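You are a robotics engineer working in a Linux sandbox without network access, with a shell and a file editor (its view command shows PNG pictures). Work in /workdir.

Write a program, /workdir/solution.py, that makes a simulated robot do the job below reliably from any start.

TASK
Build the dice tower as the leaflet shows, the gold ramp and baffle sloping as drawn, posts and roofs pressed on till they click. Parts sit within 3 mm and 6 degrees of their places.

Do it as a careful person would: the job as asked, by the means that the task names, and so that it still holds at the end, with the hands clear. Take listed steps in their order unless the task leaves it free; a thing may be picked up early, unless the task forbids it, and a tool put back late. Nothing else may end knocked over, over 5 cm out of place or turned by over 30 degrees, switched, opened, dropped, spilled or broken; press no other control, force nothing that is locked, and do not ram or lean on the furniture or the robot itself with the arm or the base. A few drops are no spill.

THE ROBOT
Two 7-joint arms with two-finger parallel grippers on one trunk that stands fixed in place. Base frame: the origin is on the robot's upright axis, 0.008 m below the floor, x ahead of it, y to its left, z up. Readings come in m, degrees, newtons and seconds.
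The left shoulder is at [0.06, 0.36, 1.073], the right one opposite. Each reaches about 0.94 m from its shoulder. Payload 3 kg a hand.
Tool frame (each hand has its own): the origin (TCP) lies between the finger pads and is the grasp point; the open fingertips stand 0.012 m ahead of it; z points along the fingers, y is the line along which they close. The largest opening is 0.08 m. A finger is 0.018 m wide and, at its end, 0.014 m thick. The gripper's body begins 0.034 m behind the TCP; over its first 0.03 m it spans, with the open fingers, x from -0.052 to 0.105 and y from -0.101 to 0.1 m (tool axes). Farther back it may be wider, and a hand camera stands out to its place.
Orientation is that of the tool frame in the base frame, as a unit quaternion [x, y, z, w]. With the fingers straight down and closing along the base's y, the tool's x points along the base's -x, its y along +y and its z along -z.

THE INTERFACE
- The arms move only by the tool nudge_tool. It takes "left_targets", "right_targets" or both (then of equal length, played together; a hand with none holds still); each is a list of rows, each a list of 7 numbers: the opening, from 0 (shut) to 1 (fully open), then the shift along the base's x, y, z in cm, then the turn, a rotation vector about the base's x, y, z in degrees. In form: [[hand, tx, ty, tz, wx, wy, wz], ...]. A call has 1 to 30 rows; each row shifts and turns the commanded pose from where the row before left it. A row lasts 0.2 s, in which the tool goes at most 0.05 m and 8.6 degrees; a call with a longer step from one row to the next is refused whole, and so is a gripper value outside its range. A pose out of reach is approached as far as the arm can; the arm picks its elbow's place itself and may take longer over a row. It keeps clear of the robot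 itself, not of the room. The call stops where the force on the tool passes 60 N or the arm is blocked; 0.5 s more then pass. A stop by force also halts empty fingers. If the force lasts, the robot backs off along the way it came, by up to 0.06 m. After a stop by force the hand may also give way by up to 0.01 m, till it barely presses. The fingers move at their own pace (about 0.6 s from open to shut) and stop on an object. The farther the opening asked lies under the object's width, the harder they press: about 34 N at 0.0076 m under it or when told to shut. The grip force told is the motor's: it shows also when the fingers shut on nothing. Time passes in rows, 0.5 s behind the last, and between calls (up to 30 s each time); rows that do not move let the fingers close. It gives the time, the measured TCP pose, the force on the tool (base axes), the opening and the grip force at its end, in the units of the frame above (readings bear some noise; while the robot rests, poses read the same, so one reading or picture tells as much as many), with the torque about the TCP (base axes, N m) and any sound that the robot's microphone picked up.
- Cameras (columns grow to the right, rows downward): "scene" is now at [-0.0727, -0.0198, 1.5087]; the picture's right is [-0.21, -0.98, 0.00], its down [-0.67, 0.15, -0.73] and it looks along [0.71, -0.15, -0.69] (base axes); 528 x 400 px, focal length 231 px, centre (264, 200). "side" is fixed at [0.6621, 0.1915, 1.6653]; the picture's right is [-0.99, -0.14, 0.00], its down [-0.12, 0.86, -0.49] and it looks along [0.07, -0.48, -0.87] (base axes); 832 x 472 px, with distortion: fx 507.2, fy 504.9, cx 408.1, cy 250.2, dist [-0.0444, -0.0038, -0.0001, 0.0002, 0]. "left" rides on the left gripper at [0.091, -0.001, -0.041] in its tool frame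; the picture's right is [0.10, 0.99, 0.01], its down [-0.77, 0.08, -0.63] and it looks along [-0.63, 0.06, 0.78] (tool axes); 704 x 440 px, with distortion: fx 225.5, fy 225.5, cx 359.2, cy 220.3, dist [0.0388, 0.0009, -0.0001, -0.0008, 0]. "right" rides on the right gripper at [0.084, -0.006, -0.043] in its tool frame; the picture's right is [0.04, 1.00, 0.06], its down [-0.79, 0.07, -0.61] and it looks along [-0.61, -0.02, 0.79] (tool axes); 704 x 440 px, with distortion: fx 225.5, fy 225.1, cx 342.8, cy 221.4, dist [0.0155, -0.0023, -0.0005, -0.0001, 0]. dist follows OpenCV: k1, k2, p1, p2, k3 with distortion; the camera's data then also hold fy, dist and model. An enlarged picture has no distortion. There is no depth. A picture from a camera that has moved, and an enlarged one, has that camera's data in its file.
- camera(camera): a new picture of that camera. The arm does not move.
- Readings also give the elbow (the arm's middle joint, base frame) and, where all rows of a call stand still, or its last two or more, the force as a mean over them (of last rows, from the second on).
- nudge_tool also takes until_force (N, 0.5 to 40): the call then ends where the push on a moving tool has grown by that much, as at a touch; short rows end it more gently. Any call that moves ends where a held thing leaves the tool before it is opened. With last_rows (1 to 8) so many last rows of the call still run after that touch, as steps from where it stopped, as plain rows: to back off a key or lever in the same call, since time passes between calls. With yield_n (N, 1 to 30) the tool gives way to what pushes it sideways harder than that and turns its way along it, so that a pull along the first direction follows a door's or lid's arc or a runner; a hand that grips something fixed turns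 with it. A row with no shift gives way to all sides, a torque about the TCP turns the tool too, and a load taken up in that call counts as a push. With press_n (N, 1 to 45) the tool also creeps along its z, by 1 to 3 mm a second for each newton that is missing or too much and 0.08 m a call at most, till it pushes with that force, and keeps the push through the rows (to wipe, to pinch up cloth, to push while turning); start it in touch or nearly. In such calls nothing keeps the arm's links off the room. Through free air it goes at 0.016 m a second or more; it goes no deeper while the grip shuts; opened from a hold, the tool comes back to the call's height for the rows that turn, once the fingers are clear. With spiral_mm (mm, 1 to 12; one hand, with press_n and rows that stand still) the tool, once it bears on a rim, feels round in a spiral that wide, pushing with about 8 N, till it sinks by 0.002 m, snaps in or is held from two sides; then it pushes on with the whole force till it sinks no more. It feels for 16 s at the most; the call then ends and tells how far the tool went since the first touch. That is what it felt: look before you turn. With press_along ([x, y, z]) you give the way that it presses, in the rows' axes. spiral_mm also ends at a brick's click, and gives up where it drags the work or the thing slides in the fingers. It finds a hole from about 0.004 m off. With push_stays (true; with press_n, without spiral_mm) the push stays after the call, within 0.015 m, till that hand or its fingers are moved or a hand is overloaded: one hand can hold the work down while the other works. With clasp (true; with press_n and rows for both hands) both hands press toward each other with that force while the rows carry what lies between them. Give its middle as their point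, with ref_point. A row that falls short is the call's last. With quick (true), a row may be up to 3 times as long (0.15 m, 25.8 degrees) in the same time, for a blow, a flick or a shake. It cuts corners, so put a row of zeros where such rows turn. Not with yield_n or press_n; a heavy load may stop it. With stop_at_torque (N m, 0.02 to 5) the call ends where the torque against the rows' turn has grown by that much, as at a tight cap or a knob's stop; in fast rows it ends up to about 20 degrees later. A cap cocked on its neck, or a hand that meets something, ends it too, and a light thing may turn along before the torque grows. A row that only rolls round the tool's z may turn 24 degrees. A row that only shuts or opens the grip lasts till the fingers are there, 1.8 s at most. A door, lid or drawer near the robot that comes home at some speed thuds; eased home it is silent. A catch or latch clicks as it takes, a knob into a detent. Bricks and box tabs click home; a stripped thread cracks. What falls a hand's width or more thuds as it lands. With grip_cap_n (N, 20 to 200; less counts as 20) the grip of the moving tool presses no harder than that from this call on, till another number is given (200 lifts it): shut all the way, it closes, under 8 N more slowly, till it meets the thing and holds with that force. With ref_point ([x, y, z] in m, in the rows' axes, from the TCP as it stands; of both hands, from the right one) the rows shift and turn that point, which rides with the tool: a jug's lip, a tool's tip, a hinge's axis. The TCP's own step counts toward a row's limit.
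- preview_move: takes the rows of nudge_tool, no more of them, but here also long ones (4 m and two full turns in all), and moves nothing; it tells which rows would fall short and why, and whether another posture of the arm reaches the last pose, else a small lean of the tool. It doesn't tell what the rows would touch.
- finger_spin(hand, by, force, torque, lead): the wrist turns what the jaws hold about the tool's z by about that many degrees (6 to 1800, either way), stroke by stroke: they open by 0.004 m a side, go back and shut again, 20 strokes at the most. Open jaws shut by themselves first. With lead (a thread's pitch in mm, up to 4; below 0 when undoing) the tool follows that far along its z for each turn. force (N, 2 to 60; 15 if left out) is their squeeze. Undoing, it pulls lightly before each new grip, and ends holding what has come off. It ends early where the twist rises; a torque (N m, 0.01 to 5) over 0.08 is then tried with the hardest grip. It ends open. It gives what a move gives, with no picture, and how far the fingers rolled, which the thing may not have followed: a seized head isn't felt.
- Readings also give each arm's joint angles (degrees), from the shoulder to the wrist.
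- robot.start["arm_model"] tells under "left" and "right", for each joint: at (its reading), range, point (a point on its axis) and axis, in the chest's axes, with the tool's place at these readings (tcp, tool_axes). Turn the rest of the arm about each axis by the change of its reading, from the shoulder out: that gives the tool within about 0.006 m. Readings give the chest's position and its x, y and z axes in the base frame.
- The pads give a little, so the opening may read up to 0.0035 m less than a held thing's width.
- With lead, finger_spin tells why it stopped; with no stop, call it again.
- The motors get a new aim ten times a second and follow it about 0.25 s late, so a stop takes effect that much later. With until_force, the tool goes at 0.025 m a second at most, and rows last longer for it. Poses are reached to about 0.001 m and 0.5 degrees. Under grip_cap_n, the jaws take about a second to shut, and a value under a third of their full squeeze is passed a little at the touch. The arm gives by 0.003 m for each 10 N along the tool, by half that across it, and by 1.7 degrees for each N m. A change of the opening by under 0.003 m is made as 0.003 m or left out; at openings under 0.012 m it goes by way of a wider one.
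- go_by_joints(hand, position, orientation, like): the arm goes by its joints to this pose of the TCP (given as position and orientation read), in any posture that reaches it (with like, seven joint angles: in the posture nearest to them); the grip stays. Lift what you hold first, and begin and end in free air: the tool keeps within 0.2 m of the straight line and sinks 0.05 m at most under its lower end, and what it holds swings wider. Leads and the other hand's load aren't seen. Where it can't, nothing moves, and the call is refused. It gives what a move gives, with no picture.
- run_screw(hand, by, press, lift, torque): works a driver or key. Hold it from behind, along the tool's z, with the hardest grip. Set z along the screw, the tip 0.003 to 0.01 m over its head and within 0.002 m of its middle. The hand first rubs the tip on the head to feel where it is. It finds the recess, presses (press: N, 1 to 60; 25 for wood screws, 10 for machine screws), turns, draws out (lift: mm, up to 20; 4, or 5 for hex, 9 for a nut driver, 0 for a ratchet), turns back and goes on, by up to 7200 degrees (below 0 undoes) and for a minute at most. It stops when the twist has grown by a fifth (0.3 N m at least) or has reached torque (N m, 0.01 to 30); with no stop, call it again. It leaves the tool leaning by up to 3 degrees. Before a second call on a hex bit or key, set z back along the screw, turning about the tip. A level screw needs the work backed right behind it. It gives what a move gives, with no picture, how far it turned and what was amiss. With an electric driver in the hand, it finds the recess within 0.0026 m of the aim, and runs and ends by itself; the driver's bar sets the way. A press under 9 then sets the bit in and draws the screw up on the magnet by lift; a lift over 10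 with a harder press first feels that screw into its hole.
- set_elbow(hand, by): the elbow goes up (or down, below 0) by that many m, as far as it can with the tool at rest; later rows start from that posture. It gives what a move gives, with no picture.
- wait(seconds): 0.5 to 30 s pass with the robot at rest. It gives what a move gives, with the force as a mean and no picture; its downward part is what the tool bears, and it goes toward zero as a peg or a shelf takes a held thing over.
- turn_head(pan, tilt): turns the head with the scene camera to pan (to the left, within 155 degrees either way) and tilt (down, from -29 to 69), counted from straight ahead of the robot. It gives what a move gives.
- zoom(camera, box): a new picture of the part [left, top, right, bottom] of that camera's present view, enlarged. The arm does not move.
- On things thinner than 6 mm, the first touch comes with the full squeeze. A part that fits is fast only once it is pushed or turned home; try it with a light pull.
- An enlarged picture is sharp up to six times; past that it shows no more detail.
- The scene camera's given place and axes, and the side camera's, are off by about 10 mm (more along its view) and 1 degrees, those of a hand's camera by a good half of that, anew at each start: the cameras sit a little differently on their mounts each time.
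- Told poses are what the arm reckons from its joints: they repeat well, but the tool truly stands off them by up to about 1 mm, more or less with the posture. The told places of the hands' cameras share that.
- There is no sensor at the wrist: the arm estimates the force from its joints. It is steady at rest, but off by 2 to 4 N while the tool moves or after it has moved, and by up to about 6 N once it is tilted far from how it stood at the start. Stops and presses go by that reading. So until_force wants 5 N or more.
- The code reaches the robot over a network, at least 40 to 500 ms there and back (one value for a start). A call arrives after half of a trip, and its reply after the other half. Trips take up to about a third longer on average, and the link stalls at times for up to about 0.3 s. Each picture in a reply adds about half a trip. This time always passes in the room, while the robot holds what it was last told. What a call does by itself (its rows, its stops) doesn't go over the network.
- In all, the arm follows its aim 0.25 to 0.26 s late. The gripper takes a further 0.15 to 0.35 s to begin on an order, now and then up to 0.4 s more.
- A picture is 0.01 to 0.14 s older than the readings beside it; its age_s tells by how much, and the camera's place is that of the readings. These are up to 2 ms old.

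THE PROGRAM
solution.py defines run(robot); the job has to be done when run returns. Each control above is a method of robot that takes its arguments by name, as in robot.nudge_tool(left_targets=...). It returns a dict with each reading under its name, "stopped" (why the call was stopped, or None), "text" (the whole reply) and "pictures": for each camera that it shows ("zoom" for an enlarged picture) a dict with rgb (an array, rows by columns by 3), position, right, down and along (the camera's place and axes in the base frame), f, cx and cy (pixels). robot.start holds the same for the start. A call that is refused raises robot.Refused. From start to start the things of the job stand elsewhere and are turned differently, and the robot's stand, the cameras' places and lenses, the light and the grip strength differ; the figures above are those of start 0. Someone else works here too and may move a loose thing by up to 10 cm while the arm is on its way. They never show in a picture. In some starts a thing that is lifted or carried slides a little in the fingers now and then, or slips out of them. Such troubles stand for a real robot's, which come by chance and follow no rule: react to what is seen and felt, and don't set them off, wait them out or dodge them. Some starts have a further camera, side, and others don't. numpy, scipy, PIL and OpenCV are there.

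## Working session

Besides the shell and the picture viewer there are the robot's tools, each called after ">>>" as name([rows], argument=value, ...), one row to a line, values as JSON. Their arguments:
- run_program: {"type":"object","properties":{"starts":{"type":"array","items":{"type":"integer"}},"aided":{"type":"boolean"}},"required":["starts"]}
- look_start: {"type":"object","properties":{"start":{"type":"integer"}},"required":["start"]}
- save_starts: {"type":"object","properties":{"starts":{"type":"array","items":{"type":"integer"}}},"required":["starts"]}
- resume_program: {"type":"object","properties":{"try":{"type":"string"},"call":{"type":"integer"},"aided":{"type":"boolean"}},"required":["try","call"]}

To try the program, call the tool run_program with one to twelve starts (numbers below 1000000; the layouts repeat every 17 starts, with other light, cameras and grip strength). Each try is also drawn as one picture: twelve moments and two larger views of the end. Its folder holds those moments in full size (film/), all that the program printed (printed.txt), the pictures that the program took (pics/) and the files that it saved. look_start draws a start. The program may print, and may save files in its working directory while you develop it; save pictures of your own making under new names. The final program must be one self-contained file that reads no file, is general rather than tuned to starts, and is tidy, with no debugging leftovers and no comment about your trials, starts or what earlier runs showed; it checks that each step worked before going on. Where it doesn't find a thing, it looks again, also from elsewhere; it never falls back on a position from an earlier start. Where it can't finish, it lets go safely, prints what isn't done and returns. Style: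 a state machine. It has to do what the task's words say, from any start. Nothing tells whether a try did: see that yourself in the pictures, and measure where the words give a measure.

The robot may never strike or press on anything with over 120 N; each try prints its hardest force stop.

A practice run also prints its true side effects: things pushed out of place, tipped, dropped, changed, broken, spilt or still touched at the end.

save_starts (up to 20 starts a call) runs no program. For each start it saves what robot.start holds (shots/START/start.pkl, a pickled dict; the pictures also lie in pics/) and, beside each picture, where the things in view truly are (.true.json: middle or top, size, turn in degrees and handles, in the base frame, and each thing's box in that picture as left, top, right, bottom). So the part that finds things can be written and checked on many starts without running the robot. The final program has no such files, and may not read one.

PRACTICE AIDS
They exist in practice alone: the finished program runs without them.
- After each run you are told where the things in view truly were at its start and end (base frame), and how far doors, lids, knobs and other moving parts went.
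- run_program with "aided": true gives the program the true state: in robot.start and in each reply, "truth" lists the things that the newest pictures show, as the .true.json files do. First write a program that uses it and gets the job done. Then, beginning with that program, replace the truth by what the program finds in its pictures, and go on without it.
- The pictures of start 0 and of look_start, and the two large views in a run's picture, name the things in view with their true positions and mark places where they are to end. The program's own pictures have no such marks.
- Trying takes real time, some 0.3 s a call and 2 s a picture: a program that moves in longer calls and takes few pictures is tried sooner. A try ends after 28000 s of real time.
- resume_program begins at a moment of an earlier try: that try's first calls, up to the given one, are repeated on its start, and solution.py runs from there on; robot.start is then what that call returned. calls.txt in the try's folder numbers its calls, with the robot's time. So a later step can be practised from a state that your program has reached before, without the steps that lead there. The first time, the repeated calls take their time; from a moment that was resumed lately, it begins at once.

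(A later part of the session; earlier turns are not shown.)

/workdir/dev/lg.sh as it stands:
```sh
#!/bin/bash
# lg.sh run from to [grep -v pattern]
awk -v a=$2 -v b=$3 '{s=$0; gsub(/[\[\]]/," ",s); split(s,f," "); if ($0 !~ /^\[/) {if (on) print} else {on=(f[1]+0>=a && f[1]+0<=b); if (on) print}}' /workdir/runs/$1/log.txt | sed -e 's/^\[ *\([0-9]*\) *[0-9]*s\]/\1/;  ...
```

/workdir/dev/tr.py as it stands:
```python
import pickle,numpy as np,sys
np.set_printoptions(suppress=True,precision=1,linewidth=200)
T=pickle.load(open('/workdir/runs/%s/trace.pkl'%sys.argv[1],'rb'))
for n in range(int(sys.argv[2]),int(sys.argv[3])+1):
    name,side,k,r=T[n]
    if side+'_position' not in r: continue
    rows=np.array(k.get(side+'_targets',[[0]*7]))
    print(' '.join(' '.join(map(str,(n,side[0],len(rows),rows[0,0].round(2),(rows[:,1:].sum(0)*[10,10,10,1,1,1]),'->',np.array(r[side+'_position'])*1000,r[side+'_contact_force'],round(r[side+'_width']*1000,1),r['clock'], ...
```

```bash
cd /workdir; dev/lg.sh 032_start2012 0 480 | head -150
```

```text
0 SURVEY 
9 calibrated left [0.86 0.41 12.47] [-0.43 -0.08 -0.95] [0.98 0.99 1.02] f 227.0
18 calibrated right [-1.43 -2.74 -9.01] [0.15 -0.17 0.23] [0.98 0.99 1.03] f 179.0
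21 court at [763.4 -227.8 772.5] yaw -5.9 tilt 0.0 [0.39 0.32]
29 court True [771.8 -230.7 759.8] yaw -5.8 tilt 0.0 scale 0.9973 level 743.84 [-1.83 -2.42 -9.13] [0.34 0.03 0.17] [0.79 0.9 0.9 0.82 0.85 0.85 0.79]
37 recognise post rack view 37 [725. -449. 754.] share [0.3 0.24 0.21 0.19 0.18] fill,spill [0.83 0.53 0.65 0.43 0.84] [0.11 0.15 0.16 0.29 0.3] 
37 recognise wall rack view 37 [725. -449. 754.] share [0.83 0.82 0.67 0.61 0.29] fill,spill [0.93 0.93 0.72 0.62 0.56] [0. 0. 0.04 0.1 0.12] FOUND [749.7 -444.3 744.4] yaw 174.6 tilt 0.0
38 recognise crown view 38 [795. -565. 754.] share [0.87 0.18 0.17 0.15 0.13] fill,spill [0.96 0.78 0.78 0.77 0.74] [0. 0.17 0.2 0.27 0.27] FOUND [800.3 -566.5 742.7] yaw 65.2 tilt 0.0
39 recognise roof view 39 [393. -472. 754.] share [0.16 0.12 0.08 0.01 0.] fill,spill [0.67 0.18 0.77 0.95 0.95] [0.26 0.2 0.09 0.21 0.13] 
40 recognise roof view 40 [745. -358. 754.] share [0.82 0.81 0.79] fill,spill [0.95 0.95 0.96] [0. 0. 0.] FOUND [738.8 -363.2 743.8] yaw -0.0 tilt 0.0
41 recognise roof view 41 [786. -348. 754.] share [0.84 0.82 0.81] fill,spill [0.95 0.95 0.94] [0. 0. 0.] FOUND [779.4 -353.4 743.7] yaw -0.6 tilt 0.0
42 recognise roof view 42 [889. -326. 754.] share [0.87 0.86 0.86] fill,spill [0.94 0.94 0.94] [0. 0. 0.] FOUND [877.9 -332. 743.7] yaw 6.7 tilt 0.0
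45 recognise post rack view 45 [763. -82. 754.] share [0.92 0.45 0.31 0.29 0.23] fill,spill [0.94 0.87 0.3 0.92 0.28] [0.35 0.18 0.43 0.47 0.32] FOUND [785.7 -75. 743.7] yaw 174.5 tilt 0.0
46 recognise ramp view 46 [416. -260. 754.] share [0.49 0.48 0.47 0.41 0.22] fill,spill [0.09 0.1 0.1 0.12 0.13] [0.1 0.16 0.09 0.1 0.1] 
47 recognise roof view 47 [386. -313. 754.] share [0.11 0.09 0.09 0.08 0.08] fill,spill [0.87 0.96 0.95 0.97 0.97] [0.32 0.24 0.23 0.23 0.23] 
48 recognise roof view 48 [582. -194. 754.] share [0.95 0.95] fill,spill [0.96 0.95] [0. 0.] FOUND [581.1 -195.8 743.9] yaw 0.4 tilt 0.0
51 recognise wall rack view 51 [442. 150. 754.] share [0.12 0.11 0.07 0.04 0.03] fill,spill [0.5 0.5 0.56 0.61 0.57] [0.46 0.43 0.49 0.48 0.46] 
51 recognise baffle view 51 [442. 150. 754.] share [0.17 0.11 0.11 0.09 0.07] fill,spill [0.5 0.68 0.68 0.66 0.67] [0.36 0.47 0.51 0.52 0.53] 
51 recognise ramp view 51 [442. 150. 754.] share [0.39 0.35 0.25 0.24 0.12] fill,spill [0.49 0.46 0.51 0.62 0.64] [0.16 0.15 0.22 0.19 0.43] 
52 recognise wall rack view 52 [805. 44. 754.] share [0.81 0.8 0.6 0.6 0.59] fill,spill [0.97 0.97 0.54 0.54 0.62] [0.06 0.06 0.24 0.24 0.17] FOUND [795.4 23.1 744.2] yaw 174.6 tilt 0.0
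53 recognise baffle view 53 [722. 199. 754.] share [0.9 0.56 0.38 0.37 0.36] fill,spill [0.99 0.79 0.86 0.85 0.79] [0. 0.2 0.14 0.11 0.11] FOUND [729.3 203.6 743.7] yaw -16.9 tilt 0.0
54 recognise ramp view 54 [855. 110. 754.] share [0.93 0.89 0.44 0.35 0.31] fill,spill [0.99 0.99 0.89 0.72 0.89] [0. 0. 0.32 0.46 0.18] FOUND [845. 104.8 743.5] yaw 3.5 tilt 0.0
66 window wall [860.6 15.3 747.8] yaw 174.5 tilt 0.0 [0.13 0.67]
66 gate wall [816.9 19.5 747.8] yaw 174.5 tilt 0.0 [0.04 0.21]
66 window wall [773.2 23.6 747.8] yaw 174.5 tilt 0.0 [0.12 0.61]
66 window wall [729.6 27.8 747.8] yaw 174.5 tilt 0.0 [0.09 0.56]
66 plain wall [814.9 -452.3 747.8] yaw 174.5 tilt 0.0 [0.01 0.04]
66 plain wall [771.3 -448.1 747.8] yaw 174.5 tilt 0.0 [0.02 0.05]
66 window wall [727.6 -443.9 747.8] yaw 174.5 tilt 0.0 [0.1 0.58]
66 plain wall [683.9 -439.7 747.8] yaw 174.5 tilt 0.0 [0.01 0.02]
68 front [549.3 -155.9 743.8] yaw -6.5 tilt 0.0
68 CHOOSE_SITE 
68 path 22 [771.8 -230.7 759.8] yaw -5.8 tilt 0.0 -> [621.4 -98.2 759.8] yaw -95.8 tilt 0.0
68 TAKE roof by right width 24 lean +0 cost 12.4 aside [563. -323.8 743.8] yaw -15.0 tilt 0.0
70 sight roof [1.15 -1.39 0.12 -0.66] 0.82 [0.81] 
72 sight roof [0.49 0.86 0.17 -0.97] 0.75 [0.75] 
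78 grasped width 23.0/24.4 [0.1 -0. 0.27 0. 0.14 -0.] [1.2 0.4 0.2]
79 SET_DOWN 
81 in hand [1.15 -0.19 -2.02 -0.04 0.6 0.] [0.49, 0.2, 0.89] w 23.0 
85 ! row 9
88 REVIEW 
89 UNSEEN roof [0. 0. 0. 0.] 0.0 [0.] 
89 TROUBLE the roof is not where it was
89 RECOVER 
93 sight courtyard [-0.12 0.36 -0.04 0.01] 0.87 [0.87] T [-0.9 0.3 -1.2] yaw 0.2 tilt 0/0.0
94 sight courtyard [0.03 -0.03 -0.1 -0.] 0.91 [0.91] T [-0.9 0.2 -1.3] yaw 0.2 tilt 0/0.0
106 likeliest []
106 likeliest []
106 SEEK roof [563. -324. 764.] False 
119 likeliest []
119 likeliest []
119 SEEK roof [733. -324. 764.] False 
132 likeliest []
132 likeliest []
132 SEEK roof [648. -177. 764.] False 
145 likeliest []
145 likeliest []
145 SEEK roof [478. -471. 764.] False 
158 likeliest []
158 likeliest []
158 SEEK roof [648. -471. 764.] False 
171 likeliest []
171 likeliest []
171 SEEK roof [893. -324. 764.] False 
172 ! heard: thud
184 likeliest []
184 likeliest []
184 SEEK roof [849. -159. 764.] False 
197 likeliest []
197 likeliest []
197 SEEK roof [728. -38. 764.] False 
210 likeliest []
210 likeliest []
210 SEEK roof [563. 6. 764.] False 
223 likeliest []
223 likeliest []
223 SEEK roof [563. -654. 764.] False 
236 likeliest []
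236 likeliest []
236 SEEK roof [728. -610. 764.] False 
249 likeliest []
249 likeliest []
249 SEEK roof [849. -489. 764.] False 
260 likeliest []
260 likeliest []
260 SEEK roof [1053. -324. 764.] False 
273 likeliest [(np.float64(0.89), [1056.0, -121.0, 753.0], 115)]
273 likeliest [(np.float64(0.89), [1056.0, -121.0, 753.0], 116)]
278 likeliest [(np.float64(0.91), [1055.0, -121.0, 754.0], 115)]
278 SEEK roof [1023. -156. 764.] [1066.1 -107. 762.8] yaw 139.7 tilt 115.4 
280 sight crown [-1.75 0.68 0.76 0.05] 0.85 [0.86] T [-0.1 0.2 -3.] yaw 0.2 tilt 0/0.0
282 sight roof [-0.64 -2.84 0.03 -5.87] 0.33 [0.92] 
284 sight roof [-0.58 -3.07 0.03 -1.55] 0.24 [0.91] 
286 sight roof [-0.64 -3.23 0.05 3.95] 0.25 [0.89] 
289 sight baffle [0.27 -4.28 0.21 0.01] 0.44 [0.86] T [-1.7 -0.6 -2.1] yaw 0.1 tilt 0/0.0
291 sight ramp [-1.21 -3.51 0.37 0.15] 0.53 [0.92] T [0. -0.8 -2.1] yaw -0.4 tilt 0/0.0
291 CHOOSE_SITE 
291 path 26 [771.7 -230.3 759.7] yaw -5.8 tilt 0.0 -> [620.2 -107.9 759.7] yaw -95.8 tilt 0.0
291 SLIDE 
294 sight courtyard [0.63 0.13 0.99 0.08] 0.92 [0.92] T [-0.3 0.2 -0.4] yaw 0.3 tilt 0/0.0
296 sight courtyard [-0.58 -0.07 0.88 -0.03] 0.88 [0.88] T [-0.9 0.2 0.5] yaw 0.2 tilt 0/0.0
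302 grasped width 5.8/6.0 [0.29 0. -0.41 0. -0.12 0.] [0.2 1.3 0.2]
307 ! row 8
311 sight courtyard [0.15 0.63 1.03 0.24] 0.87 [0.87] T [0.6 -1. -0.3] yaw 0.1 tilt 0/0.0
311 DRAG ramp by left width 0 lean +29 cost 6.0 aside [829.3 114.7 743.9] yaw 3.6 tilt 0.0
314 sight ramp [-0.57 -0.08 0.06 -0.17] 0.95 [0.96] T [-0.5 -0.9 -2.1] yaw -0.6 tilt 0/0.0
316 UNSEEN ramp [0. 0. 0. -0.] 0.42 [0.44] T [-0.5 -0.9 -2.1] yaw -0.6 tilt 0/0.0
316 TROUBLE the ramp has been moved
316 RECOVER 
321 sight courtyard [-0.4 -0.92 -0.26 -0.13] 0.84 [0.84] T [-0.2 -0.5 -0.6] yaw -0.0 tilt 0/0.0
322 sight courtyard [0.14 -0.1 -0.53 0.05] 0.87 [0.87] T [-0.3 -0.6 -1.1] yaw 0.0 tilt 0/0.0
335 likeliest [(np.float64(0.87), [844.0, 101.0, 760.0], 1)]
335 likeliest [(np.float64(0.86), [844.0, 101.0, 760.0], 1)]
348 likeliest [(np.float64(0.75), [844.0, 101.0, 760.0], 0)]
348 SEEK ramp [843. 101. 760.] [843.8 101.4 743.8] yaw 3.8 tilt 0.0 T [-0.2 -0.6 -2.2] yaw -0.2 tilt 0/0.0
352 sight crown [0.32 0.18 0.58 0.07] 0.85 [0.85] T [-0.1 0.6 -2.4] yaw 0.3 tilt 0/0.0
354 sight roof [0.44 0.13 0.04 -0.03] 0.88 [0.88] 
356 sight roof [0.28 0.36 0.05 0.24] 0.9 [0.9] 
358 sight roof [0.34 0.32 0.04 -5.59] 0.8 [0.87] 
360 sight roof [-0.13 0.53 -1.25 -0.1] 0.88 [0.88] 
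363 sight baffle [0.45 0.2 0.36 0.] 0.85 [0.85] T [-1.2 -0.5 -1.7] yaw 0.1 tilt 0/0.0
363 CHOOSE_SITE 
363 DRAG ramp by left width 0 lean +29 cost 6.0 aside [829. 114.9 743.8] yaw 3.8 tilt 0.0
365 sight ramp [0.13 -0.6 0.07 -0.3] 0.95 [0.95] T [-0. -1.2 -2.1] yaw -0.5 tilt 0/0.0
367 sight ramp [2.57 1.58 -0.16 -0.3] 0.45 [0.56] T [2.4 0.5 -2.3] yaw -0.8 tilt 0/0.0
369 ! row 6
371 SHORT [-1.8 1.1 -6.8]
372 REVIEW 
373 sight ramp [-2.12 -0.03 0.06 0.32] 0.9 [0.96] T [-0.4 -1.1 -2.2] yaw -0.5 tilt 0/0.0
373 TAKE ramp by left width 50 lean +16 cost 5.5 [0. 0. -3.]
375 sight ramp [0.52 0.71 -0.07 0.15] 0.64 [0.65] T [0. -0.4 -2.3] yaw -0.4 tilt 0/0.0
377 UNSEEN ramp [0. -0. -0. -0.] 0.3 [0.45] T [0. -0.4 -2.3] yaw -0.4 tilt 0/0.0
380 grasped width 48.6/49.9 [-0.41 0. -0.35 0. -0.02 0.] [0. 0.2 0.7]
383 in hand [-1.81 -0.1 -3.48 0.03 1.46 -0.] [0.17, 0.18, 0.8] w 48.6 T [-0.5 -1.4 1.2] yaw -0.0 tilt 0/1.6
384 sight courtyard [-0.54 -0.27 0.4 -0.09] 1.0 [1.] T [-0.4 -0. -0.7] yaw -0.1 tilt 0/0.0
387 aim: hand [-1.51 -0.45 -3.32 0.07 1.47 0.] tower [0.81 -0.02 2.24 -0.01 0.11 -0.01] [0.67, 0.5, 0.68, 0.7] T [-0.4 -0.9 0.6] yaw -0.1 tilt 2/0.4
388 {'uf': 16} free at [-0.32 -0.7 5.28 -0.19 0. -0.02] F [1.2 -0.3 0.5] w 48.6 
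389 {'uf': 16} free at [-0.07 0.47 5.31 -0.11 0.09 -0.] F [0.8 -0.8 0.2] w 48.6 
390 {'uf': 16} free at [0.08 0.35 5.28 -0.19 0. -0.02] F [0.8 -0.8 0.2] w 48.6 
391 {'uf': 16} free at [0.21 -0.94 5.08 -0.19 0. -0.02] F [1.3 -0.7 -0.2] w 48.6 
392 {'uf': 16} free at [-0.09 0.57 5.91 -0.11 0.09 -0.] F [1.7 -0.2 -1.1] w 48.6 
392 steered 5 [0.58 0.01 0.42] [0.1 0.1 -0.]
393 ! row 6
393 {'uf': 8} STOP at [-0.04 0.27 0.21 -0.11 0.09 -0.] F [1.8 -0.6 0.5] w 48.6 
397 sight ramp [-0.36 0.21 0.41 0.05] 1.0 [1.] T [-1. -0.3 -0.3] yaw -0.0 tilt 0/0.0
398 seated ramp [0.99] T [-1. -0.3 -0.3] yaw -0.0 tilt 0/0.0
398 CHOOSE_SITE 
398 TAKE post by right width 18 lean +0 cost 0.0 [-38. 38. -10.]
401 sight post [-1.63 0.17 0.54 0.04] 0.85 [0.85] T [1.1 -0.1 -1.3] yaw 0.6 tilt 0/0.0
403 sight post [0.18 -0.15 0.65 -0.02] 0.89 [0.9] T [0.9 0.1 -0.7] yaw 0.6 tilt 0/0.0
```

```bash
cd /workdir && dev/lg.sh 032_start2012 404 480; python3 dev/tr.py 032_start2012 78 90; python3 dev/tr.py 032_start2012 170 174
```

```text
406 grasped width 17.9/18.0 [-0.08 0. -0.34 0. -0.23 0.] [-0.3 1. 1.2]
409 in hand [0.2 -0.51 -1.03 -0.14 -0.02 0.] [0.88, 0.74, 0.89] w 17.9 T [0.3 0.1 -0.1] yaw 0.4 tilt 0/0.1
410 sight courtyard [1.01 0.33 -0.33 0.21] 0.86 [0.86] T [-0.2 -0.7 -0.6] yaw 0.2 tilt 0/0.0
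413 aim: hand [-0.03 -0.4 -1.19 -0.02 -0.07 0.] tower [-0.82 0.33 1.21 -0.04 -0.03 -0.01] [0.89, 0.8, 0.89, 0.86] T [0.7 0.6 0.1] yaw 0.4 tilt 0/0.2
414 {'uf': 16} free at [0.4 -0.01 12.56 0.13 -0.3 0.25] F [1.6 0.2 0.7] w 17.9 
415 {'uf': 16} free at [0.22 -0.23 12.46 0.13 -0.3 0.25] F [1.6 0.2 0.3] w 17.9 
416 {'uf': 16} free at [0.21 -0.13 12.46 0.13 -0.3 0.25] F [1.5 0.5 0.3] w 17.9 
416 steered 3 [-0.14 -0.19 -0.01] [-0.32 -0.1 0.25]
417 ! row 10
417 {'uf': 8} STOP at [0.01 -0.14 1.56 0.13 -0.3 0.25] F [0.1 -0.1 1.8] w 17.9 
418 ! heard: snap | row 6
418 {'uf': 18} STOP at [-0.38 0.3 0.36 0.04 -0.07 -0.32] F [1.3 -1.5 -0.7] w 17.9 CLICK
421 TAKE post by right width 18 lean +0 cost 0.0 [-38. -38. -10.]
423 sight post [0.48 0.12 0.26 -0.03] 0.86 [0.86] T [1.1 -0.1 -0.4] yaw 0.5 tilt 0/0.0
425 sight post [0.33 0.12 0.36 -0.01] 0.91 [0.91] T [0.8 -0.2 -0.] yaw 0.5 tilt 0/0.0
430 grasped width 17.9/18.0 [-0.75 0. -0.16 0. -0.14 0.] [1.1 -0.3 -0.5]
432 ! right hand out of reach, approached as far as the arm can: row 3 (row 3: joint 1 at its end (1 is at the shoulder); short by 0.025 m and 0.0 degrees)
432 SHORT [177.36 -9.74 -78.74]
433 in hand [-0.52 -0.48 -0.72 0.03 0.05 -0.] [0.91, 0.78, 0.9] w 17.9 T [0.1 -0.5 -0.4] yaw -0.3 tilt 0/0.5
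434 sight courtyard [-0.17 -0.66 0.61 0.01] 0.82 [0.82] T [-0.8 0.5 -0.] yaw 0.2 tilt 0/0.0
435 SHORT [2.27 -0.15 6.32]
437 aim: hand [-0.48 -0.06 -0.89 0.18 0.15 -0.] tower [0.94 -0.15 0.75 -0. 0. -0.11] [0.9, 0.79, 0.9, 0.13] T [-0.1 0.2 -0.2] yaw -0.0 tilt 1/0.4
438 ! row 3
438 {'uf': 16} STOP at [-0.65 0.99 23.01 -0.07 -0.09 0.02] F [2.6 -0.3 -1.] w 17.9 
438 steered 1 [1.05 0.54 10.54] [-0.08 0.07 0.02]
439 ! heard: thud, thud, thud, thud
439 {'uf': 8} free at [-0.63 1.8 -5.19 -0.07 -0.09 -0.07] F [0.6 0.1 0.5] w 17.9 
440 ! row 6
440 {'uf': 18} STOP at [-0.63 2.34 -5.49 0.02 -0.16 -0.07] F [-0.2 -0.5 0.4] w 17.9 
441 ! row 8
441 {'uf': 28} STOP at [-0.89 2.37 -5.59 -0.07 -0.09 -0.07] F [-0.7 0.8 1.7] w 17.9 
442 ! row 11
442 {'uf': 40} STOP at [-0.94 2.62 -5.69 0.17 0.01 -0.07] F [1.3 0.1 2.1] w 17.9 
443 ! row 6
443 {'uf': 40} STOP at [-0.99 2.56 -5.89 0.1 -0.08 -0.07] F [-0.2 -0.4 1.5] w 17.9 
447 {'uf': 18} free at [-1.16 1.52 17.31 0.42 -0.06 -0.07] F [2.2 -0.5 7.2] w 9.6 
448 ! row 8
448 {'uf': 28} STOP at [-2.02 1.67 17.21 0.51 -0.14 -0.07] F [-0.1 0.3 0.3] w 9.6 
449 ! row 11
449 {'uf': 40} STOP at [-2.07 2.07 17.21 0.51 -0.14 -0.07] F [0.6 0.4 2.] w 9.6 
450 ! row 6
450 {'uf': 40} STOP at [-2.11 2.13 17.22 0.57 0.11 -0.07] F [1.3 -1.8 3.4] w 9.6 
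450 TROUBLE the post does not click
450 RECOVER 
455 UNSEEN courtyard [0. 0. 0. 0.] 0.05 [0.29] T [93.2 -89.5 740.] yaw 33.2 tilt 0/0.0
457 UNSEEN courtyard [0. 0. 0. 0.] 0.02 [0.16] T [93.2 -89.5 740.] yaw 33.2 tilt 0/0.0
459 UNSEEN courtyard [0. 0. 0. 0.] 0.05 [0.16] T [93.2 -89.5 740.] yaw 33.2 tilt 0/0.0
459 TROUBLE the courtyard is not found again
459 RECOVER 
463 UNSEEN courtyard [0. 0. 0. 0.] 0.04 [0.29] T [93.2 -89.5 740.] yaw 33.2 tilt 0/0.0
465 UNSEEN courtyard [0. 0. 0. 0.] 0.02 [0.24] T [93.2 -89.5 740.] yaw 33.2 tilt 0/0.0
467 UNSEEN courtyard [0. 0. 0. 0.] 0.04 [0.19] T [93.2 -89.5 740.] yaw 33.2 tilt 0/0.0
467 TROUBLE the courtyard is not found again
467 RECOVER 
471 UNSEEN courtyard [0. 0. 0. 0.] 0.06 [0.29] T [93.2 -89.5 740.] yaw 33.2 tilt 0/0.0
473 UNSEEN courtyard [0. 0. 0. 0.] 0.03 [0.24] T [93.2 -89.5 740.] yaw 33.2 tilt 0/0.0
475 UNSEEN courtyard [0. 0. 0. 0.] 0.04 [0.24] T [93.2 -89.5 740.] yaw 33.2 tilt 0/0.0
475 TROUBLE the courtyard is not found again
475 GIVE_UP 
477 FINISH 
78 r 3 0.0 [0. 0. 0. 0. 0. 0.] -> [ 582.9 -196.3 762.4] [1.2, 0.4, 0.2] 23.0 203.7
79 r 6 0.0 [-0.1 0. 20. -0. 0. 0. ] -> [ 583. -196.6 781.8] [0.0, 0.6, -2.7] 23.0 205.7
80 r 15 0.0 [ -20. -127.1 140.9 0.1 0.2 -13.7] -> [ 562.9 -324.1 923.2] [1.6, 0.2, -1.4] 23.0 209.4
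82 r 13 0.0 [ 0.8 1.3 -145.4 0.5 -0.7 -0. ] -> [ 563.9 -322. 777.4] [0.2, 0.2, -0.3] 23.0 216.9
83 r 1 0.0 [-0.2 -0.9 -2.6 -0.3 0.1 -0.1] -> [ 563.8 -323.9 775.4] [0.8, -1.2, 0.5] 23.0 217.8
84 r 1 0.0 [-0.1 0.8 -0.4 0.1 0. -0. ] -> [ 563.6 -322.4 773.9] [1.4, -1.6, 0.8] 23.0 218.8
85 r 11 0.0 [ 0. 0. -22. -0. 0. 0.] -> [ 563.8 -322.5 762.4] [-0.6, 1.1, 0.6] 23.0 221.4 long as the tool got
86 r 3 0.42 [0. 0. 0. 0. 0. 0.] -> [ 563.9 -322.5 762.5] [-0.1, 1.0, 0.2] 33.0 222.9
87 r 3 0.42 [ 0. 0. 12. -0. 0. 0.] -> [ 563.8 -322.7 774.3] [0.2, -0.8, -2.0] 33.0 224.2
88 r 12 0.42 [ 0. 0. 142.1 -0. 0. 0. ] -> [ 563.6 -322.9 916.3] [0.0, 1.0, -3.9] 33.0 227.3
90 r 3 0.42 [ 0. 0. 12. -0. 0. 0.] -> [ 563.5 -322.6 928.2] [-1.3, -0.1, -1.8] 33.0 229.2
170 r 13 1.0 [ 8.6 21.1 2.6 -14.2 -0.7 53.4] -> [ 857.8 -325. 986.7] [-1.7, -0.7, -1.8] 80.0 551.0
172 r 30 1.0 [ -47.2 129.1 -2.3 54. 6.5 -197.9] -> [ 810.1 -196.2 983.7] [0.0, -1.4, -0.6] 80.0 588.1
173 r 13 1.0 [-16.9 46.1 -0.8 19.2 4.2 -70.6] -> [ 792.8 -150.2 982.7] [0.5, -1.5, 0.6] 80.0 591.5
```

```bash
cd /workdir && python3 dev/tr.py 032_start2012 428 441 j; cat src/40_arm.py; ls runs/032_start2012/ runs/032_start2012/pics | head -30; cat dev/pv.py
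```

```text
428 r 1 0.34 [-0.3 -1.2 -0.9 0.1 -0. 0.3] -> [764. -76.7 854.3] [1.3, -0.8, -0.7] 26.9 1512.3 [163.5, -88.6, -93.7, 64.5, -87.3, 87.4, 53.7]
429 r 1 0.34 [-0.2 0.3 0. 0.1 -0. 0.2] -> [764.1 -76.5 854.2] [1.2, -0.2, -2.2] 26.9 1513.3 [163.4, -87.4, -95.4, 64.6, -85.0, 86.0, 53.0]
430 r 3 0.0 [0. 0. 0. 0. 0. 0.] -> [763. -76.4 854.2] [1.1, -0.3, -0.5] 17.9 1515.0 [163.2, -87.4, -95.4, 65.0, -85.1, 86.0, 53.2]
431 r 6 0.0 [-0. -0.2 20. -0. -0. -0. ] -> [763.1 -76.9 873.7] [1.1, -1.6, -2.5] 17.9 1516.9 [163.0, -85.9, -94.6, 65.1, -84.1, 87.3, 53.1]
432 r 22 0.0 [-176.8 9.3 135.3 -0.5 -0.3 89.4] -> [763.7 -77.3 930.3] [-0.4, 0.0, -0.9] 17.9 1518.2 [163.5, -81.7, -92.4, 63.8, -81.2, 91.2, 52.5]
435 r 24 0.0 [-178.5 10.2 -57.3 -0.3 -0.5 89.5] -> [587.5 -67.2 879.3] [5.8, 1.5, 13.1] 17.9 1525.6 [142.1, -81.2, -93.3, 109.8, -83.1, 83.8, -12.7]
438 r 3 0.0 [ -2.3 -0.7 -11.2 0.1 0.3 0. ] -> [586.6 -67.3 878.6] [2.6, -0.3, -1.0] 17.9 1529.2 [142.2, -81.9, -93.1, 109.6, -83.1, 84.4, -12.9] long as the tool got
439 r 15 0.0 [ 0. 0. -29. -0. -0. -0.] -> [587.4 -67.4 850.4] [0.6, 0.1, 0.5] 17.9 1532.9 [142.6, -82.9, -95.9, 109.4, -85.1, 82.1, -12.7]
440 r 9 0.0 [ 0. 0. -18. -0. -0. -0.] -> [587.8 -67.3 850.1] [-0.2, -0.5, 0.4] 17.9 1534.8 [142.7, -82.7, -96.1, 109.3, -84.9, 81.9, -12.8] long as the tool got
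441 r 14 0.0 [ 0. 0. -28. 0. 0. 0.] -> [588. -67.2 850. ] [-0.7, 0.8, 1.7] 17.9 1537.1 [142.7, -82.4, -96.3, 109.3, -84.6, 81.5, -12.9] long as the tool got


# ---------------------------------------------------------------- the arms

UPPER_ARM, FOREARM, FOREARM_KINK = 326.6, 392.8, 12.1
WRIST_BACK, WRIST_ASIDE = 207.0, 88.0
FULLY_OPEN = 80.0
TOUCH_N = 8


def pad_solids():
    """A finger's pad with its crossed grooves; its face is at y = 0."""
    angles = np.radians(np.arange(0, 91, 15))
    arc = list(zip(4.35 + 4.4 * np.cos(angles), 7.1 + 4.4 * np.sin(angles)))
    half = [prism([(0, -6), (8.75, -6), (0, 11.5)] + arc, 1.5, 9.5),
            hull(box(0, 8.75, 1.5, 1.5, -6, 2.8), box(2.3, 8.75, 0, 0, -6, 0.5)),
            hull(prism([(0, 11.5), (8.75, 2.8), (0, 2.8)] + arc, 1.5, 1.5),
                 prism([(2.3, 11.5), (8.75, 5.1), (2.3, 5.1)] + arc, 0, 0))]
    return half + [solid * [-1, 1, 1] for solid in half]


PAD = Shape(pad_solids(), spacing=0.8)
LINK = Shape([hull(box(-9, 9, 7.5, 14, -6, -6), box(-10.5, 10.5, 17, 26, -22, -22)),
              box(-10.5, 10.5, 11, 26, -34, -22)], spacing=3)
TIP = box(-8.75, 8.75, 0, 14, -6, 12)
FINGER = Shape([TIP] + LINK.solids, spacing=3)
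BODY = Shape([hull(box(-19, 19, -101, 101, -34, -34), box(-23, 23, -103, 103, -60, -60),
                   box(-30, 30, -104, 104, -155, -110)),
              box(-52, -22, -20, 20, -102, -62), box(75, 130, -26, 26, -82, -37),
              hull(box(28, 36, -8, 8, -120, -105), box(85, 92, -14, 14, -75, -60)),
              hull(ring(46, -110, sides=12), ring(46, -200, sides=12))], spacing=4)
BODY_SKIN = np.vstack([BODY.points, surface(BODY.solids, 6)])
ROUND_HINGE = ring(54, 0)[:, :2]
WRIST_SKIN = surface([hull(box(-48, 0, -52, 52, -82, 52), prism(ROUND_HINGE + [WRIST_ASIDE, 0], -56, 56))], 12)
FOREARM_SKIN = surface([hull(prism(ROUND_HINGE, -125, 125), box(-300, -300, -58, 58, -58, 58))], 14)


def fingers_at(tool, opening, shape=FINGER):
    return [(shape, tool @ turn(z=side) @ shift(y=opening / 2)) for side in (0, 180)]


@functools.lru_cache(maxsize=None)
def hand_skin(opening):
    skin = np.vstack([FINGER.points, surface(FINGER.solids, 4)])
    return np.vstack([BODY_SKIN] + [carry(pose, skin) for _, pose in fingers_at(np.eye(4), opening)])


def lowest_spot(attitude):
    """Where shut fingers in this attitude touch a level face, from the tool's origin."""
    corners = np.vstack([carry(pose, TIP) for _, pose in fingers_at(attitude, 0)])
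    lowest = corners[:, 2].min()
    return np.r_[corners[corners[:, 2] < lowest + 0.5, :2].mean(0), lowest]


def camera_pose(picture):
    right = unit(np.asarray(picture['right'], float))
    return frame_of(1000 * np.asarray(picture['position']), right, unit(np.cross(picture['along'], right)))


class Trouble(Exception):
    """A step did not work out."""


class Arm:
    """One arm with its hand and camera. Moves are reckoned from the measured pose."""

    def __init__(self, robot, side):
        self.robot, self.side, self.reply = robot, side, robot.start
        self.outward = 1 if side == 'left' else -1
        self.shoulder = 1000 * np.add(robot.start['chest position'], robot.start['arm_model'][side]['point'][0])
        self.lens = robot.start['pictures'][side]
        self.mount = inverse(self.pose) @ camera_pose(self.lens)
        self.mount_error = np.eye(4)
        self.white = np.ones(3)
        self.opening = FULLY_OPEN
        self.clicked = False

    def reading(self, name):
        return np.asarray(self.reply[f'{self.side}_{name}'], float)

    @property
    def pose(self):
        pose = shift(*1000 * self.reading('position'))
        pose[:3, :3] = Rotation.from_quat(self.reading('orientation')).as_matrix()
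        return pose

    @property
    def width(self):
        return 1000 * float(self.reading('width'))

    def station(self, ahead, outward):
        """An upright hand at about the shoulder's height."""
        return shift(*self.shoulder + [ahead, outward * self.outward, -10]) @ DOWN

    def bearing(self, point):
        return float(np.degrees(np.arctan2(point[1] - self.shoulder[1], point[0] - self.shoulder[0])))

    def attitudes(self, point):
        """All sorts of ways to hold the hand at a point."""
        leans = [(0, 0), (0, -20), (90, 20), (-90, 20), (0, 10), *itertools.product(span(24, 12), (20, 30, 40, 50))]
        return np.array([turn(z=self.bearing(point) + aside) @ turn(y=-lean) @ turn(z=heading) @ DOWN
                         for aside, lean in leans for heading in range(0, 360, 15)])

    def posture(self, tools):
        """With the elbow up: the wrist's and the forearm's frames, and how far the arm is stretched."""
        along = tools[..., :3, 2]
        flange = tools[..., :3, 3] - WRIST_BACK * along
        wrist = flange + WRIST_ASIDE * unit(self.shoulder - flange)
        for _ in range(2):
            out = wrist - self.shoulder
            stretch = length(out)
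            bend = np.arccos(np.clip((FOREARM ** 2 + stretch ** 2 - UPPER_ARM ** 2) / (2 * FOREARM * stretch), -1, 1))
            slope = (np.arcsin(out[..., 2] / stretch) - bend - np.radians(FOREARM_KINK))[..., None]
            forearm = unit(out * [1, 1, 0]) * np.cos(slope) + [0, 0, 1] * np.sin(slope)
            back = unit(along * dot(forearm, along)[..., None] - forearm)
            wrist = flange + WRIST_ASIDE * back
        hinge = np.cross(along, back)
        return frame_of(flange, back, hinge), frame_of(wrist, forearm, hinge), length(wrist - self.shoulder)

    def roll(self, tools, wrist):
        """The last joint's angle from the middle of its range."""
        back, aside = (dot(wrist[..., :3, k], tools[..., :3, 0]) for k in (0, 1))
        return wrap(45 * self.outward - np.degrees(np.arctan2(aside, back)))

    def strain(self, tools):
        """How awkward poses are for the arm; infinite where they are out of reach."""
        wrist, forearm, stretch = self.posture(tools)
        roll = self.roll(tools, wrist)
        lean = np.degrees(np.arccos(np.clip(-tools[..., 2, 2], -1, 1)))
        possible = ((300 < stretch) & (stretch < 715) & (abs(roll) < 155) & (lean < 62)
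                    & (dot(forearm[..., :3, 0], tools[..., :3, 2]) < 0.97))
        effort = (np.maximum(stretch - 660, 0) / 40) ** 3 + (roll / 145) ** 8 + (lean / 20) ** 2
        return np.where(possible, effort, np.inf)

    def between(self, start, goal, step, degrees=7.5):
        """Poses from start to goal, turning the way round that the last joint allows."""
        leans, yaws = [], []
        for pose in (start, goal):
            leans.append(unit(np.cross([0, 0, -1], pose[:3, 2])) * tilt_of(pose @ DOWN))
            yaws.append(yaw_of(turn(*-leans[-1]) @ pose @ DOWN))
        about = [self.roll(pose, self.posture(pose)[0]) + self.bearing(place_of(pose)) for pose in (start, goal)]
        spin = wrap(yaws[1] - yaws[0] - about[1] + about[0]) + about[1] - about[0]
        way, tip = place_of(goal) - place_of(start), leans[1] - leans[0]
        count = int(np.ceil(max(length(way) / step, (abs(spin) + length(tip)) / degrees, 1)))
        return [shift(*place_of(start) + share * way) @ turn(*leans[0] + share * tip) @ turn(z=yaws[0] + share * spin)
                @ DOWN for share in np.arange(1, count + 1) / count]

    def through(self, poses, step, degrees=3):
        """Poses from where the hand is through all of these."""
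        return [pose for a, b in zip([self.pose] + poses, poses) for pose in self.between(a, b, step, degrees)]

    def follow(self, poses, **options):
        """Moves through the poses, a row each. Returns whether it got through without a stop."""
        rows = [np.r_[self.opening / FULLY_OPEN, (place_of(b) - place_of(a)) / 10, turn_between(a, b)].tolist()
                for a, b in zip([self.pose] + poses, poses)]
        for first in range(0, len(rows), 30):
            self.reply = self.robot.nudge_tool(**{f'{self.side}_targets': rows[first:first + 30]}, **options)
            heard = [line for line in self.reply['text'].splitlines() if line.startswith('heard')]
            self.clicked |= any('snap' in line or 'click' in line for line in heard)
            if self.reply['stopped']:
                return False
        return True

    def glide(self, goal, step=12, **options):
        return self.follow(self.between(self.pose, goal, step), **options)

    def rise(self, height, step=12, **options):
        return self.glide(shift(z=height) @ self.pose, step, **options)

    def set_fingers(self, opening):
        self.opening = min(opening, FULLY_OPEN)
        self.follow([self.pose] * 3)

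    def look(self, points=None, margin=12.0):
        """An enlarged picture round these points, or the camera's whole view."""
        size = np.array(self.lens['rgb'].shape[1::-1], float) - 0.1
        middle, extent = size / 2, size
        if points is not None:
            seen = carry(inverse(self.pose @ self.mount @ self.mount_error), np.reshape(points, (-1, 3)))
            per_mm = self.lens['f'] / np.maximum(seen[:, 2:], 20)
            pixels = seen[:, :2] * per_mm + [self.lens['cx'], self.lens['cy']]
            low, high = (pixels - margin * per_mm).min(0).clip(0, size), (pixels + margin * per_mm).max(0).clip(0, size)
            middle, extent = (low + high) / 2, size * np.clip(((high - low) / size).max(), 1 / 6, 1)
        corner = np.clip(middle - extent / 2, 0, size - extent)
        self.reply = {**self.reply, **self.robot.zoom(camera=self.side, box=np.r_[corner, corner + extent].tolist())}
        picture = self.reply['pictures']['zoom']
        return View(picture, camera_pose(picture) @ self.mount_error, fingers_at(self.pose, self.width), self.white)
runs/032_start2012/:
calls.txt
film
film.png
log.txt
pics
printed.txt
solution.py
states.pkl
table.pkl
trace.pkl
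views.pkl

runs/032_start2012/pics:
000_left.json
000_left.png
000_right.json
000_right.png
000_scene.json
000_scene.png
000_side.json
000_side.png
005_zoom.json
005_zoom.png
007_zoom.json
007_zoom.png
010_zoom.json
010_zoom.png
011_zoom.json
011_zoom.png
import sys,glob,json,numpy as np
from PIL import Image,ImageDraw
# pv.py run cols scale n n n-m ...
r,cols,k=sys.argv[1],int(sys.argv[2]),float(sys.argv[3]); F={int(f.split('/')[-1].split('_')[0]):f for f in glob.glob('/workdir/runs/%s/pics/*zoom.png'%r)}
ns=[n for a in sys.argv[4:] for n in range(int(a.split('-')[0]),int(a.split('-')[-1])+1) if n in F]
w,h=int(704*k),int(440*k); out=Image.new('RGB',(w*cols,h*-(-len(ns)//cols)))
for i,n in enumerate(ns):
    im=Image.open(F[n]).convert('RGB').resize((w,h),Image.LANCZOS); ImageDraw.Draw(im).text((2,2),str(n),fill=(255,255,0)); out.paste(im,(i%cols*w,i//cols*h))
out.save('/tmp/v.png'); print(out.size,len(ns))
```

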